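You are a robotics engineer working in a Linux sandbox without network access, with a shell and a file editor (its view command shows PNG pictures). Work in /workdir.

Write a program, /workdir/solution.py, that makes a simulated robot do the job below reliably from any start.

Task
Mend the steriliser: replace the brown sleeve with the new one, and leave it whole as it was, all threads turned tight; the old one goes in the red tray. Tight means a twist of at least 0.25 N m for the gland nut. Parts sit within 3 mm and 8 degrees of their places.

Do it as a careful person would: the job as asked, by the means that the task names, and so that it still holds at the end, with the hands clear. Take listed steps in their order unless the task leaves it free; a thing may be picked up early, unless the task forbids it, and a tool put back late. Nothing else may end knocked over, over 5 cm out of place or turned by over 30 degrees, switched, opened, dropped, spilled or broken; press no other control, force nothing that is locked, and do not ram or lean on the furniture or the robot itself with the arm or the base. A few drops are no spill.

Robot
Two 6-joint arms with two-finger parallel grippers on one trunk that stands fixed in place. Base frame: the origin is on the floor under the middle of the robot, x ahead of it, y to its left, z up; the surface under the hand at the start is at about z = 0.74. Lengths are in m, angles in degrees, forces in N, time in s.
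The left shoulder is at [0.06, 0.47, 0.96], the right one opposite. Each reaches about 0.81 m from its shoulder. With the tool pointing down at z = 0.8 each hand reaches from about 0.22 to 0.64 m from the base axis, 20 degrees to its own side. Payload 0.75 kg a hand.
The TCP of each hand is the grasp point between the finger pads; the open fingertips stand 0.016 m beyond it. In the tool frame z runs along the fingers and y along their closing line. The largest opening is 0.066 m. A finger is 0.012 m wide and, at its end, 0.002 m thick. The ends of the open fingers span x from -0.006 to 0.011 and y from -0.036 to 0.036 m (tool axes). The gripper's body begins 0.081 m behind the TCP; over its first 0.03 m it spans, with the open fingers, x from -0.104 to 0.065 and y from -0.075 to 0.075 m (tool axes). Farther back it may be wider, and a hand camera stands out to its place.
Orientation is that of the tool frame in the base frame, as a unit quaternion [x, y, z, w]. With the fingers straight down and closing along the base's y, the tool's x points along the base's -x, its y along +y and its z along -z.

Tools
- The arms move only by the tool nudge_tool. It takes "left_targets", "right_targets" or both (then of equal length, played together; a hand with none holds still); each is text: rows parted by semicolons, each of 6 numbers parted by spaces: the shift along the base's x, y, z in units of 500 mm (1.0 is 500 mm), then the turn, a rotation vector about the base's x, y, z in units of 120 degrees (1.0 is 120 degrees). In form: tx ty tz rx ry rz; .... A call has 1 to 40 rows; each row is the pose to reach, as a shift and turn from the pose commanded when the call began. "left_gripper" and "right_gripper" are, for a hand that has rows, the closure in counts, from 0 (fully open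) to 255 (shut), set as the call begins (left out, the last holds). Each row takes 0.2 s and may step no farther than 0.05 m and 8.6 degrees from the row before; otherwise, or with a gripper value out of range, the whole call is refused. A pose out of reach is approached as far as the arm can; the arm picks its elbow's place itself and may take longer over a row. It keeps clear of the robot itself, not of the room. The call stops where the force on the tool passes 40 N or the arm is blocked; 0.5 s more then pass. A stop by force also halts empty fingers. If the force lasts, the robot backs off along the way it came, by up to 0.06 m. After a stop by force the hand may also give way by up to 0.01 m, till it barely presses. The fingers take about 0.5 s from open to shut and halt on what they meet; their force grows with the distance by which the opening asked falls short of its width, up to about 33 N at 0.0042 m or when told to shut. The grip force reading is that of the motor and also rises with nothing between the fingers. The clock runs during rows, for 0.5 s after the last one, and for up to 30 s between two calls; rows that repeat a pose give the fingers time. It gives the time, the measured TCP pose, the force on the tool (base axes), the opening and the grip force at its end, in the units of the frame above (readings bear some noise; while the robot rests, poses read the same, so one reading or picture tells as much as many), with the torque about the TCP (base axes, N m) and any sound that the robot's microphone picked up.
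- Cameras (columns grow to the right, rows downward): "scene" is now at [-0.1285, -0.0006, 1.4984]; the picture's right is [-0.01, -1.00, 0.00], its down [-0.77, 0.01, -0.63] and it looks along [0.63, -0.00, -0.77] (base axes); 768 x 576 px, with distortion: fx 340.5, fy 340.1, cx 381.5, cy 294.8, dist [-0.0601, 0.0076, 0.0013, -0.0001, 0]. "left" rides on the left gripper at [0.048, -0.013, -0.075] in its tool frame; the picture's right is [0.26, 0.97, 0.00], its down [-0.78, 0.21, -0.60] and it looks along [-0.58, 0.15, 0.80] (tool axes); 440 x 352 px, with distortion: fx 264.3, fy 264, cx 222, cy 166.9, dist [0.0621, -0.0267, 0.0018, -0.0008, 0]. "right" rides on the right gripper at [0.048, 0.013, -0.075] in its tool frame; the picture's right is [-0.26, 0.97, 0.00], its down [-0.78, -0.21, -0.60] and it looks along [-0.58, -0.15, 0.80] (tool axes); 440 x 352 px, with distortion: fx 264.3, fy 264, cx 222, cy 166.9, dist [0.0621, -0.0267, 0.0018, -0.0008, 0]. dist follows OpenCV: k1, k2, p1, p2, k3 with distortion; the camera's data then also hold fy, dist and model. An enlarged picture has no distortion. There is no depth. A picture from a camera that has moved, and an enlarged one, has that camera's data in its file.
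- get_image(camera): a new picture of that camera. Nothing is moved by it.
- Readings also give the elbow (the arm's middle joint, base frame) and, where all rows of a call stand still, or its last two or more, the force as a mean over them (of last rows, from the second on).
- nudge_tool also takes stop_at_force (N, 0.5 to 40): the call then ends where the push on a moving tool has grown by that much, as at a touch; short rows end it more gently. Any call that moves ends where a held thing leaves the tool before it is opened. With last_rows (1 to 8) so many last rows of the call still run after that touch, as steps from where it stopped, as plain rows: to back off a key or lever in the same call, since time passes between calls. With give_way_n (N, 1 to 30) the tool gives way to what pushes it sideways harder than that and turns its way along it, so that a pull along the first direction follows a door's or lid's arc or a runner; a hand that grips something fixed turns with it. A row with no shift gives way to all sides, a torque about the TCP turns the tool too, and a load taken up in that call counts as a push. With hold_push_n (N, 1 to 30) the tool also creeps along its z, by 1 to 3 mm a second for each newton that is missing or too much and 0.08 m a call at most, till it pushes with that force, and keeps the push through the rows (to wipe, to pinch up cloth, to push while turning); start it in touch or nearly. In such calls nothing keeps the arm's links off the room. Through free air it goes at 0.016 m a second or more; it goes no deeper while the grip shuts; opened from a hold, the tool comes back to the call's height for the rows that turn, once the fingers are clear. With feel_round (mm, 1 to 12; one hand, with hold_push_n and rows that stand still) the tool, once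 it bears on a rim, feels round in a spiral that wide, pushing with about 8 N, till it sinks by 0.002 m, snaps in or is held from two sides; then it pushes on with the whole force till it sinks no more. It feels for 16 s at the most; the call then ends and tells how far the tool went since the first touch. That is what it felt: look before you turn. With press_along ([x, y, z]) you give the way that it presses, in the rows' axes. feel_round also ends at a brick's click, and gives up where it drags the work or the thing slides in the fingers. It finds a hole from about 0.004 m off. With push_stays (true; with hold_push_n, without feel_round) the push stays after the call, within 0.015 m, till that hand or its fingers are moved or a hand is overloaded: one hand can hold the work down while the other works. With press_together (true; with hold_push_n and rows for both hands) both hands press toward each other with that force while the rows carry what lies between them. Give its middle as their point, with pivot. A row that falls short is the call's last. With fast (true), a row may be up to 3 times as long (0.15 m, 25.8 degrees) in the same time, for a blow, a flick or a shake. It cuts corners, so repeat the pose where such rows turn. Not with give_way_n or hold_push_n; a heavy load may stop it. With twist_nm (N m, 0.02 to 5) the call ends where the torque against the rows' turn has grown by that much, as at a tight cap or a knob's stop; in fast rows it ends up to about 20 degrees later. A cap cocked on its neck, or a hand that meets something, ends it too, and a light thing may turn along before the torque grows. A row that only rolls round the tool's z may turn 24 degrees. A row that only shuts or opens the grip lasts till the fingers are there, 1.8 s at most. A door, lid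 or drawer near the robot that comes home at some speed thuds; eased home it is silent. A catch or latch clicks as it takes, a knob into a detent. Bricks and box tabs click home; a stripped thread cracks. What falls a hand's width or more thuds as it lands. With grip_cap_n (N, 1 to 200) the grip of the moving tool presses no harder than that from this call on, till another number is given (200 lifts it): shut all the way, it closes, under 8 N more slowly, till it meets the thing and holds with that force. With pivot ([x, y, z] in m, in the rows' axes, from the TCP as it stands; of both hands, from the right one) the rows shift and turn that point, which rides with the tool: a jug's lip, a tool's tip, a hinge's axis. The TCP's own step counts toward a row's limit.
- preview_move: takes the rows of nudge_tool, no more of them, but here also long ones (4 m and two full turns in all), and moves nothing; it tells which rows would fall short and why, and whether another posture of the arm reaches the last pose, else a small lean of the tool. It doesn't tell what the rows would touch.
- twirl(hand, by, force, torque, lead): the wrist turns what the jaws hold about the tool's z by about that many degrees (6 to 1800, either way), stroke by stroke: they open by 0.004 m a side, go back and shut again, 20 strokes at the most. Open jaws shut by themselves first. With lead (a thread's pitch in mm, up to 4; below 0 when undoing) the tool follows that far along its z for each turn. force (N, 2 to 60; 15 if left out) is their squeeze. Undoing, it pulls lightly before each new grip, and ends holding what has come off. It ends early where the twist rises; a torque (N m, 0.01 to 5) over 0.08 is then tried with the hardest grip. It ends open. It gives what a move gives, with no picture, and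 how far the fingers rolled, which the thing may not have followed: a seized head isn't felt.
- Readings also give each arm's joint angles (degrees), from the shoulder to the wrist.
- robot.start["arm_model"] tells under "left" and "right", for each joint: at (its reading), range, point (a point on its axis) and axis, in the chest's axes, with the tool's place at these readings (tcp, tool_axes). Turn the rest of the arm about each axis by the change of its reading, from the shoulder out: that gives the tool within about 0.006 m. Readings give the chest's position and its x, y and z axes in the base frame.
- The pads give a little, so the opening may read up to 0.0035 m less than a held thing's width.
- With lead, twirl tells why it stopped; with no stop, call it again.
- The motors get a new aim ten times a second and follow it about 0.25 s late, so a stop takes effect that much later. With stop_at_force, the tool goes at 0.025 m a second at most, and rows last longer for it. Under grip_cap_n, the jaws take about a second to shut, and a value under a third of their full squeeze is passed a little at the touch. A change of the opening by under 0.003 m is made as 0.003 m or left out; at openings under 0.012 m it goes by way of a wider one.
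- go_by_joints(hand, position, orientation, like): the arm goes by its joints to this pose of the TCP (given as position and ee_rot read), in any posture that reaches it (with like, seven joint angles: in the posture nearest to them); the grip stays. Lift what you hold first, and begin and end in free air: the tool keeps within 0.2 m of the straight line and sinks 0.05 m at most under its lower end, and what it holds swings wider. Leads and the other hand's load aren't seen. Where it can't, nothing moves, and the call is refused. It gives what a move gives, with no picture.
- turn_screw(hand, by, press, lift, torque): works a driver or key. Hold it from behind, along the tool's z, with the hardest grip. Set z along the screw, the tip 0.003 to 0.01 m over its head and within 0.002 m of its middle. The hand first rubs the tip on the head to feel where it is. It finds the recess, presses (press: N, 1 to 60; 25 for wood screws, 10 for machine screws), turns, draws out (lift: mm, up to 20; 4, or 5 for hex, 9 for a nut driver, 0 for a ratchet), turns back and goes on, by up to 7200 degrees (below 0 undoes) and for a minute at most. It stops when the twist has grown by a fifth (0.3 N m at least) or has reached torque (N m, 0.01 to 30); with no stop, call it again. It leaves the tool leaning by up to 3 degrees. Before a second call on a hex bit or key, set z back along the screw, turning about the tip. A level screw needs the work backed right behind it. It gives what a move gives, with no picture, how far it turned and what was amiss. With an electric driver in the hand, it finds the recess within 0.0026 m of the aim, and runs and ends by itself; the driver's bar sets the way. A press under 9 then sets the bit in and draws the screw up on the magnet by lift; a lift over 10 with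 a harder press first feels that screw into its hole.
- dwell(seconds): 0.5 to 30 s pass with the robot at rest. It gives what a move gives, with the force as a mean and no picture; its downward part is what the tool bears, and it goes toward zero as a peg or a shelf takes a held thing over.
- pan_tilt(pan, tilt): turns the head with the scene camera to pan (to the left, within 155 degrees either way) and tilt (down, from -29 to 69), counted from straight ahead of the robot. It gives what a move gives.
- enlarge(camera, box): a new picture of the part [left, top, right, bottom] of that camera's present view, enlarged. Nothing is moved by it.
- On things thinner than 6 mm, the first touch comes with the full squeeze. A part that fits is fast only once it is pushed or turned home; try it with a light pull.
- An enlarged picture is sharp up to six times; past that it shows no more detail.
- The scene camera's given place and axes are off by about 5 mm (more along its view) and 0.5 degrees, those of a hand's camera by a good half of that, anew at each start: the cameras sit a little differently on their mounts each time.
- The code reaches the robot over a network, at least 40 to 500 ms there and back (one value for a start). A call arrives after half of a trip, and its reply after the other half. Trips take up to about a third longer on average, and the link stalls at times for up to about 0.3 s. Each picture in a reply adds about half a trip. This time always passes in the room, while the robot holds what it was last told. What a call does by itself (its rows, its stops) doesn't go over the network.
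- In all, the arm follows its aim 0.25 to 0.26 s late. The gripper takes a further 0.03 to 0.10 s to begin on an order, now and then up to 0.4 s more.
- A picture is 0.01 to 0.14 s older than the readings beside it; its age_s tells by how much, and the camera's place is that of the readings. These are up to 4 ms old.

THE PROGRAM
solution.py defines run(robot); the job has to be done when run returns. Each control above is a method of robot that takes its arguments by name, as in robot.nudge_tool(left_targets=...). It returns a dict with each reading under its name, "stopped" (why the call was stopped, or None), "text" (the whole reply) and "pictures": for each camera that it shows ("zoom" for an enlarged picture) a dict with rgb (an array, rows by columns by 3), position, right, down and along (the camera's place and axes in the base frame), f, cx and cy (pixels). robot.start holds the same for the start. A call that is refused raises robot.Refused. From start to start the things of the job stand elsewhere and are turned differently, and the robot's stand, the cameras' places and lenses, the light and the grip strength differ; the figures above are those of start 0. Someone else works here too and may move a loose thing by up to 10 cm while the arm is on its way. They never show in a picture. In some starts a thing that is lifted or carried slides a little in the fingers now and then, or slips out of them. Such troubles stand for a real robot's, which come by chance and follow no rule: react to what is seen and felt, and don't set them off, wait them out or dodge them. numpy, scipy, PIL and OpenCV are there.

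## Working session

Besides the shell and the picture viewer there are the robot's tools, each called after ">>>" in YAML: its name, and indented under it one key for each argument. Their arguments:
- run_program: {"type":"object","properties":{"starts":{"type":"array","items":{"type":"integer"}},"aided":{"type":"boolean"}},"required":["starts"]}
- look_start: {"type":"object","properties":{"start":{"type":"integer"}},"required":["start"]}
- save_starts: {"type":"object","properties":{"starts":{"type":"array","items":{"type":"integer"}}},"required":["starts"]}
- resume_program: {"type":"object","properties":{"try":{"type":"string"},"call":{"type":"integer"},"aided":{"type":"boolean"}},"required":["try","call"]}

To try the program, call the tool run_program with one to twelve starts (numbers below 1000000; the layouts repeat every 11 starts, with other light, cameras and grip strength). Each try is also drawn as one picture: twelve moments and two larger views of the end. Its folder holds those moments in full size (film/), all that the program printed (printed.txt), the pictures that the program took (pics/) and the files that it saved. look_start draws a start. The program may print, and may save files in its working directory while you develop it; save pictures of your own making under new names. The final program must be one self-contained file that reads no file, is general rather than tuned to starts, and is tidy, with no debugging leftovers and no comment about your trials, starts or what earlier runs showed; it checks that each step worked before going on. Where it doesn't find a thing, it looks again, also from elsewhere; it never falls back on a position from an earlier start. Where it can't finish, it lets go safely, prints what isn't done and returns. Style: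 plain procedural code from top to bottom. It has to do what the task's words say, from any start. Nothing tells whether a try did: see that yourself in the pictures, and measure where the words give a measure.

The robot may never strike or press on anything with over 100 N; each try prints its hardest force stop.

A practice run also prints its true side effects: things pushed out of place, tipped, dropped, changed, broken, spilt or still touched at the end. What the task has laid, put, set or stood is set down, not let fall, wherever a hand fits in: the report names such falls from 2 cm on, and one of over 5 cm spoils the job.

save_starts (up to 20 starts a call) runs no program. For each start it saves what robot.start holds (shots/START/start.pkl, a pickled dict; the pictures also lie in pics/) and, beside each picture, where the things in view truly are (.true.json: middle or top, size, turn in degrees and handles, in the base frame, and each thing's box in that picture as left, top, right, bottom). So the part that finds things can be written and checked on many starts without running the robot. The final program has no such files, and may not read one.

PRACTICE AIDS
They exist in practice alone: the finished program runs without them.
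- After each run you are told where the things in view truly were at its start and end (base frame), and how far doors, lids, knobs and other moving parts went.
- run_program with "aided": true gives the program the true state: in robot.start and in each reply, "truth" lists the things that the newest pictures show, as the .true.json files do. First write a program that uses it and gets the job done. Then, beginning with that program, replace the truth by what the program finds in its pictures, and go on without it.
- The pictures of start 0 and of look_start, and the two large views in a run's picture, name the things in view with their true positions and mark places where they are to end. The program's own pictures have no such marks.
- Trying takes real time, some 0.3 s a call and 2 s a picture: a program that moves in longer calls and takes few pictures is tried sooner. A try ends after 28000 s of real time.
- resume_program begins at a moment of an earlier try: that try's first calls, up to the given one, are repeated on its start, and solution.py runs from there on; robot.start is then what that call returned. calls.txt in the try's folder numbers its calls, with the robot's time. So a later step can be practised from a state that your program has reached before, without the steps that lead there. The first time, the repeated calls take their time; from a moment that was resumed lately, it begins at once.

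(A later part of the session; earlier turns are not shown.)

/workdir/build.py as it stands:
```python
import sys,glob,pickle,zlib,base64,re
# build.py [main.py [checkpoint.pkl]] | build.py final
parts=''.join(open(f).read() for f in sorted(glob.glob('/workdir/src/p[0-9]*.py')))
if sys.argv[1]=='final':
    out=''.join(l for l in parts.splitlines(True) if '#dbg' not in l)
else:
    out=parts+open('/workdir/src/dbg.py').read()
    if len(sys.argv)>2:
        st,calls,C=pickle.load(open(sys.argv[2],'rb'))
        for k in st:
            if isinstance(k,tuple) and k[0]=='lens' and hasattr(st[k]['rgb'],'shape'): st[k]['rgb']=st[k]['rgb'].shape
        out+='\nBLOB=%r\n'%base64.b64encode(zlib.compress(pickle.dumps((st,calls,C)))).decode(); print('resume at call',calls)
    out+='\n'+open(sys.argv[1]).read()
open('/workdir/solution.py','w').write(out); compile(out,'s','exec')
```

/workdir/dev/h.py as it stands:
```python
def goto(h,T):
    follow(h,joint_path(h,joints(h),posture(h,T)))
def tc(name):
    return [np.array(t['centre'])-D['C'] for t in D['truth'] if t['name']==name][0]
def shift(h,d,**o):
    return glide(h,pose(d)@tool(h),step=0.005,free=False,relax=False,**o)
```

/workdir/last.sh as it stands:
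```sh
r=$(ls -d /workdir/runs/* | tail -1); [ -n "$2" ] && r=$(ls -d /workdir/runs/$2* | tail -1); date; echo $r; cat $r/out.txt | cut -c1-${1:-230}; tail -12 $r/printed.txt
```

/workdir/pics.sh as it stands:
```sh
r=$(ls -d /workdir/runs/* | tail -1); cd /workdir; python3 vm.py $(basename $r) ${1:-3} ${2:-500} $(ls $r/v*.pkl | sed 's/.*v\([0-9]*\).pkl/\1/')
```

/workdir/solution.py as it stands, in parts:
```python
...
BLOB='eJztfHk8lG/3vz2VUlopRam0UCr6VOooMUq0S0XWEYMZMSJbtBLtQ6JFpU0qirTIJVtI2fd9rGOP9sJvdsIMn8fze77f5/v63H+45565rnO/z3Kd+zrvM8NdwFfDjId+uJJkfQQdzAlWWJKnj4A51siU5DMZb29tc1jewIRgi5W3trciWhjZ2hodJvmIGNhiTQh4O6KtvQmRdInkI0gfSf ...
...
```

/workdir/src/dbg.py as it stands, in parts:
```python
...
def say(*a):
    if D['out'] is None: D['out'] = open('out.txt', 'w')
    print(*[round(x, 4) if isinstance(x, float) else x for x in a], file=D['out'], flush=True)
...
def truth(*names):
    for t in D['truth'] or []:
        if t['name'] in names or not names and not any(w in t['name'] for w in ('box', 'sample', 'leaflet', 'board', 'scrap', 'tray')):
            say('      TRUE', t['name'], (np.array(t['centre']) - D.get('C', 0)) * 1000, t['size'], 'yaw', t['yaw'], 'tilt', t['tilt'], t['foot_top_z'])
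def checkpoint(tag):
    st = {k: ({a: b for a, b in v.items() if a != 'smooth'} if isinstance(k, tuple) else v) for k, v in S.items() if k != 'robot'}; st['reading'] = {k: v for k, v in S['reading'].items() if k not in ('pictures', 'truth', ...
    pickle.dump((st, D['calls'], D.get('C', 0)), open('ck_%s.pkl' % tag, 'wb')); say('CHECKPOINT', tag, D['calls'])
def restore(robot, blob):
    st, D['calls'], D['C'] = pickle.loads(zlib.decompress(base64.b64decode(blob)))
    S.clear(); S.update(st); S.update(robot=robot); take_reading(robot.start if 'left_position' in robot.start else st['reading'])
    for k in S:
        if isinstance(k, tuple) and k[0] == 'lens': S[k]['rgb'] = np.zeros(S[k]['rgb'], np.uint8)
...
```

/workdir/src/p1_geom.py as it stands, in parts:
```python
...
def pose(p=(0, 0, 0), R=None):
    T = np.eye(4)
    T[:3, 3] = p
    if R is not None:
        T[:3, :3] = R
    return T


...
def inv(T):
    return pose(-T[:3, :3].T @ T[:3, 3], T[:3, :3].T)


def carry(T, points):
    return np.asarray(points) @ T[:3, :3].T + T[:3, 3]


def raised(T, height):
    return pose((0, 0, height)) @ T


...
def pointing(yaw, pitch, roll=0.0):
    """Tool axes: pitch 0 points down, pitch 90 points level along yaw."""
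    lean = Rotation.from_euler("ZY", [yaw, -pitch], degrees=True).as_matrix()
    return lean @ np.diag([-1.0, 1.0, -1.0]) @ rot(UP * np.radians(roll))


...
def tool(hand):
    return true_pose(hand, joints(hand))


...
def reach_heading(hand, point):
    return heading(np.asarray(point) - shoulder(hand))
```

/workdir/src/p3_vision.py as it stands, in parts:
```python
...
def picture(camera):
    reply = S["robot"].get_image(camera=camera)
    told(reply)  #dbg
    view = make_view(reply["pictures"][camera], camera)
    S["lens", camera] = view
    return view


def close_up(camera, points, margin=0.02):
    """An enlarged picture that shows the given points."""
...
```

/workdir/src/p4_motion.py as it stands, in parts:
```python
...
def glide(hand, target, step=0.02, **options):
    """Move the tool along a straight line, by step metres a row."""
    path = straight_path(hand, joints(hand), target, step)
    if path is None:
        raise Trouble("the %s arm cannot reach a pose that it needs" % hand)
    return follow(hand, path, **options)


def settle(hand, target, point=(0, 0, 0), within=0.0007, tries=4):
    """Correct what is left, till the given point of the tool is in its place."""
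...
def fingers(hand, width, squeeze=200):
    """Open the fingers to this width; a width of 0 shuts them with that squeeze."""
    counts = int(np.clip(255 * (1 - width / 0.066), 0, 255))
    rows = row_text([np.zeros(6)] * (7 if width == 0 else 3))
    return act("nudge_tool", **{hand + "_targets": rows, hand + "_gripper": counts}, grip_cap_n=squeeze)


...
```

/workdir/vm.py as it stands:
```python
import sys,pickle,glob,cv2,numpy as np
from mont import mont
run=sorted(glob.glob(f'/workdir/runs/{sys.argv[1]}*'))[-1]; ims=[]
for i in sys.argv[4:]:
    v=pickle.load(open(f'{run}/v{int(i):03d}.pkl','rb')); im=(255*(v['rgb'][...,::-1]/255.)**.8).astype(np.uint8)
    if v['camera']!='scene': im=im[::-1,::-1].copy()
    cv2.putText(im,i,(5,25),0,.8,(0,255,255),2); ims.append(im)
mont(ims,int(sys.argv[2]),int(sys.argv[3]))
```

View /workdir/pics/m.png

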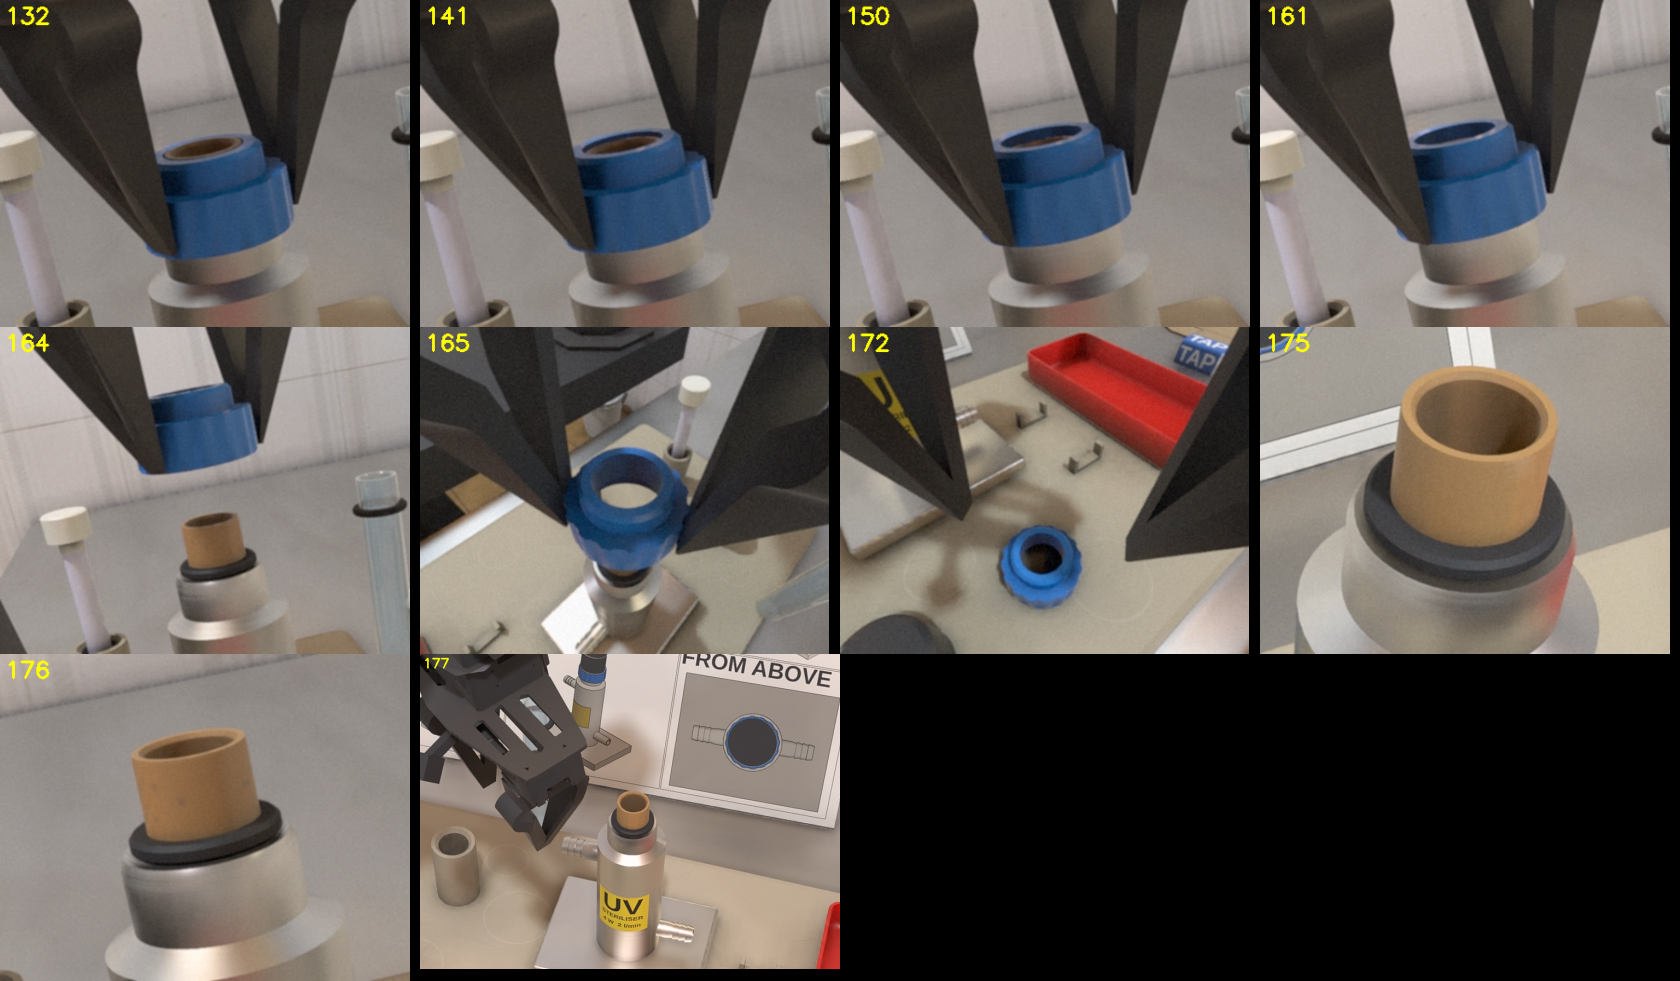

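```bash
cd /workdir; cat dev/h.py > dev/m11.py; cat >> dev/m11.py <<'EOF'
def run(robot):
    restore(robot,BLOB)
    h='left'; yaw=reach_heading(h,(0,0,0)); G=pose((0,0,-0.007))
    T=pose((0,0,0.160),pointing(yaw,40))@G
    goto(h,raised(T,0.05)); fingers(h,0.045); glide(h,T,step=.01); settle(h,T,tries=3,within=.001)
    fingers(h,0); close_up('right',[(0,0,.13),(0,0,.2)]); truth('brown sleeve')
    for i in range(3): shift(h,(0,0,.006)); truth('brown sleeve')
    glide(h,raised(T,0.14),step=0.01); 
    close_up('right',[(0,0,.13),(0,0,.17)],.01); picture('right'); close_up('scene',[(0,0,.13),(0,0,.2)]); close_up('scene',[(0,0,.13),(0,0,.32)]); picture(h); truth('brown sleeve','lamp chamber')
    checkpoint('out')
    here=tool(h); c=tc('brown sleeve'); tip=carry(inv(here),c+(0,0,-.073))
    base=pose(tc('lamp chamber')*(1,1,0)-c*(1,1,0))@here
    base=raised(base,0.150-(c[2]-.073))
    for off in ((0,0),(.002,0),(-.002,0),(0,.002),(0,-.002),(.004,0),(0,.004)):
        P=pose(off+(0,))@base
        glide(h,P); settle(h,P,tip,tries=3,within=.001)
        say('OFF',off,'tip',carry(tool(h),tip)*1000); close_up('right',[(0,0,.13),(0,0,.17)],.01); close_up('scene',[(0,0,.13),(0,0,.2)]); truth('brown sleeve')
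        glide(h,raised(P,-0.011),step=0.003,free=False,relax=False); say('tip',carry(tool(h),tip)*1000); close_up('right',[(0,0,.13),(0,0,.17)],.01); truth('brown sleeve')
        glide(h,raised(P,0.012),step=0.005)
EOF
python3 build.py dev/m11.py runs/017_start2/ck_bare.pkl
```

```text
resume at call 177
```

>>> resume_program:
  try: "017_start2"
  call: 177
  aided: true

```text
start 2: the program ran to its end; ended at 484 s after 68 calls; force stops 0; side effects: uv sleeve old is still touched; picture: runs/018_start2/film.png
truly, at the start (base frame, m): new sleeve middle [0.538, 0.267, 0.823], turned 131.0 degrees; gland nut middle [0.436, 0.16, 0.9], turned -90.0 degrees; lamp cover middle [0.436, 0.16, 0.921], turned -90.0 degrees; scrap top [0.406, -0.035, 0.754], turned -90.0 degrees; lamp chamber middle [0.436, 0.16, 0.822], turned -90.0 degrees; red tray middle [0.406, -0.035, 0.765], turned -90.0 degrees; beige work board middle [0.391, 0.16, 0.775], turned -90.0 degrees; blue water sample middle [0.396, -0.195, 0.754], turned -178.0 degrees; steriliser leaflet middle [0.706, 0.232, 0.873], turned -88.0 degrees; brown sample box left front ear middle [0.309, -0.282, 0.741], turned to -0.0 degrees (shut 90.0, open 0.0); brown sample box left side middle [0.399, -0.282, 0.741], turned to 0.0 degrees (shut 90.0, open 0.0); brown sample box left back ear middle [0.487, -0.282, 0.741], turned to 0.0 degrees (shut 90.0, open 0.0)
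truly, at the end (base frame, m): new sleeve middle [0.538, 0.267, 0.823], turned 131.0 degrees; lamp tube middle [0.361, 0.335, 0.824], turned -74.0 degrees; gland nut middle [0.31, 0.139, 0.763], turned -66.0 degrees; lamp cover middle [0.309, 0.22, 0.766], turned -96.0 degrees; brown sleeve middle [0.435, 0.164, 0.986], turned -86.0 degrees; scrap top [0.406, -0.035, 0.754], turned -90.0 degrees; red tray middle [0.406, -0.035, 0.765], turned -90.0 degrees; blue water sample middle [0.396, -0.195, 0.754], turned -178.0 degrees; lamp chamber middle [0.437, 0.16, 0.822], turned -89.0 degrees; beige work board middle [0.391, 0.16, 0.775], turned -90.0 degrees; brown sample box left side middle [0.399, -0.282, 0.741], turned to 0.0 degrees (shut 90.0, open 0.0); brown sample box left back ear middle [0.487, -0.282, 0.741], turned to 0.0 degrees (shut 90.0, open 0.0); brown sample box left front ear middle [0.309, -0.282, 0.741], turned to -0.0 degrees (shut 90.0, open 0.0); brown sample box left lid wing middle [0.573, -0.292, 0.741], turned to 0.0 degrees (shut 90.0, open 0.0); steriliser leaflet middle [0.706, 0.232, 0.873], turned -88.0 degrees; brown sample box middle [0.399, -0.385, 0.741], turned -90.0 degrees
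truly, parts that move: brown sample box left front ear turns from 90 (shut) to 0 (open) degrees: -0 at the start, -0 to -0 on the way, -0 at the end; brown sample box left side turns from 90 (shut) to 0 (open) degrees: 0 at the start, 0 to 0 on the way, 0 at the end; brown sample box left back ear turns from 90 (shut) to 0 (open) degrees: 0 at the start, 0 to 0 on the way, 0 at the end; brown sample box left lid wing turns from 90 (shut) to 0 (open) degrees: 0 at the start, 0 to 0 on the way, 0 at the end
```

```bash
cd /workdir; sh last.sh | grep -v ^settle; sh pics.sh 6 300
```

```text
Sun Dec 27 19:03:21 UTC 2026
/workdir/runs/018_start2
  #178 t377 nudge_ l  p [ -5.2   1.2 211.2] F [2.2, -1.9, 0.9] Tz 0.02 o 0.0659 0.1
  #179 t379 nudge_ l {'left_gripper': 81, 'grip_cap_n': 200} p [ -6.3   0.1 210.7] F [1.9, -0.5, -0.7] Tz -0.01 o 0.045 0.1
  #180 t382 nudge_ l  p [ -0.6   4.6 166. ] F [1.9, -0.6, 0.9] Tz -0.01 o 0.045 0.0
  #181 t384 nudge_ l  p [ -3.8   1.9 167.7] F [2.5, -2.6, -0.7] Tz -0.01 o 0.045 0.0
  #182 t386 nudge_ l  p [ -2.7   3.3 165.3] F [-0.8, 0.2, 0.2] Tz 0.05 o 0.045 0.1
  #183 t388 nudge_ l {'left_gripper': 255, 'grip_cap_n': 200} p [ -3.3   1.1 167.4] F [-1.5, -0.8, 1.0] Tz -0.02 o 0.0215 26.9
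      TRUE brown sleeve [ 2.  0. 92.] [0.031, 0.031, 0.146] yaw -87.0 tilt 0 [0.769, 0.915]
  #185 t391 nudge_ l  p [ -3.6   1.7 171.8] F [0.4, 0.0, -3.9] Tz -0.02 o 0.0215 26.9
      TRUE brown sleeve [ 1.  0. 97.] [0.031, 0.031, 0.146] yaw -87.0 tilt 0 [0.774, 0.92]
  #186 t393 nudge_ l  p [ -4.2   2.  176.1] F [-0.9, 0.1, -3.3] Tz 0.07 o 0.0215 27.1
      TRUE brown sleeve [  0.   1. 101.] [0.031, 0.031, 0.146] yaw -87.0 tilt 0 [0.778, 0.924]
  #187 t395 nudge_ l  p [ -4.7   2.2 181.2] F [1.0, -0.9, -4.4] Tz -0.01 o 0.0215 27.4
      TRUE brown sleeve [  0.   1. 106.] [0.031, 0.031, 0.146] yaw -87.0 tilt 0 [0.783, 0.929]
  #188 t399 nudge_ l  p [ -4.3   4.6 306.5] F [0.7, 0.7, -1.9] Tz -0.04 o 0.0215 27.4
      TRUE brown sleeve [  1.   3. 232.] [0.031, 0.031, 0.146] yaw -86.0 tilt 1 [0.909, 1.055]
      TRUE lamp chamber [ 1.  0. 72.] [0.13, 0.1, 0.145] yaw -89.0 tilt 0 [0.75, 0.895]
CHECKPOINT out 193
  #194 t404 nudge_ l  p [ -5.8   0.4 295.9] F [-0.3, 0.7, -0.8] Tz -0.02 o 0.0215 26.7
  #195 t406 nudge_ l  p [ -3.7   1.8 297.8] F [-1.5, 0.0, -1.4] Tz 0.0 o 0.0215 27.5
  #196 t408 nudge_ l  p [ -4.    0.7 296.1] F [-0.8, 0.7, -0.6] Tz 0.01 o 0.0215 27.2
OFF (0, 0) tip [  1.16  -0.66 148.6 ]
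      TRUE brown sleeve [  1.  -1. 221.] [0.031, 0.031, 0.146] yaw -86.0 tilt 1 [0.898, 1.044]
  #199 t412 nudge_ l  p [ -3.1   1.8 285.9] F [1.0, -0.3, 2.3] Tz 0.0 o 0.0215 26.9
tip [  1.72   0.32 138.4 ]
      TRUE brown sleeve [  1.   0. 210.] [0.031, 0.031, 0.146] yaw -86.0 tilt 1 [0.887, 1.033]
  #201 t415 nudge_ l  p [ -4.6  -0.6 308.4] F [1.2, -1.4, -1.5] Tz 0.02 o 0.0215 26.7
  #202 t417 nudge_ l  p [ -0.5   4.1 296.2] F [1.9, -1.6, 1.1] Tz -0.01 o 0.0215 26.8
  #203 t419 nudge_ l  p [ -3.2   0.7 297.6] F [3.5, -2.1, 0.7] Tz 0.01 o 0.0215 27.4
  #204 t421 nudge_ l  p [ -1.7   1.7 297.7] F [-1.9, 2.0, -1.8] Tz -0.02 o 0.0215 26.9
OFF (0.002, 0) tip [  3.18  -0.01 150.21]
      TRUE brown sleeve [  3.   0. 223.] [0.031, 0.031, 0.146] yaw -86.0 tilt 1 [0.9, 1.046]
  #207 t425 nudge_ l  p [ -3.3   0.7 287.4] F [0.3, -1.0, 1.7] Tz 0.0 o 0.0215 27.2
tip [  2.31  -0.96 139.94]
      TRUE brown sleeve [  1.  -1. 212.] [0.031, 0.031, 0.146] yaw -86.0 tilt 1 [0.888, 1.035]
  #209 t428 nudge_ l  p [ -2.1   2.5 310.3] F [-1.6, 1.2, -3.6] Tz 0.02 o 0.0215 27.4
  #210 t430 nudge_ l  p [ -7.1   0.2 299.7] F [2.8, -1.6, 1.7] Tz 0.0 o 0.0215 27.9
  #211 t432 nudge_ l  p [ -6.    1.4 298.2] F [0.6, -1.3, 1.0] Tz 0.01 o 0.0215 26.9
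OFF (-0.002, 0) tip [ -0.54  -0.59 150.73]
      TRUE brown sleeve [ -2.   0. 222.] [0.031, 0.031, 0.146] yaw -86.0 tilt 1 [0.899, 1.046]
  #214 t436 nudge_ l  p [ -6.    1.8 287. ] F [1.4, -0.7, 3.2] Tz 0.01 o 0.0215 27.2
tip [  0.15   0.17 139.56]
      TRUE brown sleeve [ -1.   0. 211.] [0.031, 0.031, 0.146] yaw -86.0 tilt 0 [0.888, 1.034]
  #216 t439 nudge_ l  p [ -5.9   1.  306. ] F [0.5, -1.7, -1.2] Tz 0.04 o 0.0215 27.3
  #217 t441 nudge_ l  p [ -3.8   5.  296.7] F [2.3, -1.6, 0.5] Tz -0.02 o 0.0215 26.7
  #218 t443 nudge_ l  p [ -3.8   2.8 299.2] F [-1.3, 1.3, -1.8] Tz 0.0 o 0.0215 27.0
  #219 t444 nudge_ l  p [ -4.2   2.7 299. ] F [1.0, 0.3, -0.7] Tz -0.01 o 0.0215 26.8
  #220 t446 nudge_ l  p [ -4.9   4.3 296.1] F [0.1, 0.6, -0.2] Tz -0.02 o 0.0215 26.7
OFF (0, 0.002) tip [ -0.6    3.72 148.52]
      TRUE brown sleeve [ -1.   3. 220.] [0.031, 0.031, 0.146] yaw -86.0 tilt 1 [0.897, 1.044]
  #223 t450 nudge_ l  p [ -4.2   3.4 287.1] F [1.6, -1.5, 2.3] Tz 0.01 o 0.0215 27.3
tip [  1.03   1.13 139.63]
      TRUE brown sleeve [  1.   2. 211.] [0.031, 0.031, 0.146] yaw -86.0 tilt 0 [0.888, 1.035]
  #225 t453 nudge_ l  p [ -3.5   3.2 308.9] F [0.1, 0.2, -0.7] Tz 0.01 o 0.0215 26.6
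  #226 t455 nudge_ l  p [ -5.2  -0.6 297.7] F [1.6, -1.0, 2.5] Tz 0.0 o 0.0215 27.4
OFF (0, -0.002) tip [  0.65  -2.38 150.24]
      TRUE brown sleeve [  0.  -2. 222.] [0.031, 0.031, 0.146] yaw -86.0 tilt 0 [0.899, 1.045]
  #229 t459 nudge_ l  p [ -3.9   0.2 285.7] F [0.0, -1.3, 2.7] Tz 0.0 o 0.0215 27.0
tip [  1.27  -1.58 138.23]
      TRUE brown sleeve [  1.  -1. 210.] [0.031, 0.031, 0.146] yaw -86.0 tilt 1 [0.887, 1.033]
  #231 t462 nudge_ l  p [ -4.8  -1.4 309.3] F [2.0, -1.4, -0.2] Tz 0.0 o 0.0215 27.0
  #232 t464 nudge_ l  p [  0.2   4.2 295.3] F [2.8, -1.8, 1.1] Tz -0.03 o 0.0215 27.1
  #233 t466 nudge_ l  p [ -0.4   0.2 299.3] F [-0.5, 0.7, -1.0] Tz 0.0 o 0.0215 26.9
  #234 t468 nudge_ l  p [ -0.6   2.1 297.7] F [2.9, -2.8, 1.3] Tz 0.02 o 0.0215 27.0
OFF (0.004, 0) tip [  4.98  -0.24 150.17]
      TRUE brown sleeve [  4.   1. 222.] [0.031, 0.031, 0.146] yaw -86.0 tilt 0 [0.899, 1.045]
  #237 t472 nudge_ l  p [ -1.    1.  284.6] F [-1.3, -1.1, 2.8] Tz -0.03 o 0.0215 27.6
tip [  3.45  -0.93 137.11]
      TRUE brown sleeve [  3.   0. 209.] [0.031, 0.031, 0.146] yaw -86.0 tilt 1 [0.885, 1.032]
  #239 t475 nudge_ l  p [  0.4   2.1 309.9] F [0.8, 0.3, -1.0] Tz 0.0 o 0.0215 26.7
  #240 t477 nudge_ l  p [ -4.1   4.5 297.8] F [1.7, -3.1, 1.1] Tz -0.01 o 0.0215 26.9
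OFF (0, 0.004) tip [  0.92   3.15 150.29]
      TRUE brown sleeve [  0.   4. 222.] [0.031, 0.031, 0.146] yaw -86.0 tilt 1 [0.899, 1.045]
  #243 t481 nudge_ l  p [ -3.9   3.7 287.4] F [1.9, -1.9, 2.5] Tz -0.02 o 0.0215 26.8
tip [  1.3    0.64 139.89]
      TRUE brown sleeve [  0.   2. 212.] [0.031, 0.031, 0.146] yaw -86.0 tilt 1 [0.889, 1.035]
  #245 t484 nudge_ l  p [ -4.8   6.2 311. ] F [-1.3, 0.9, -2.6] Tz -0.07 o 0.0215 27.3
```

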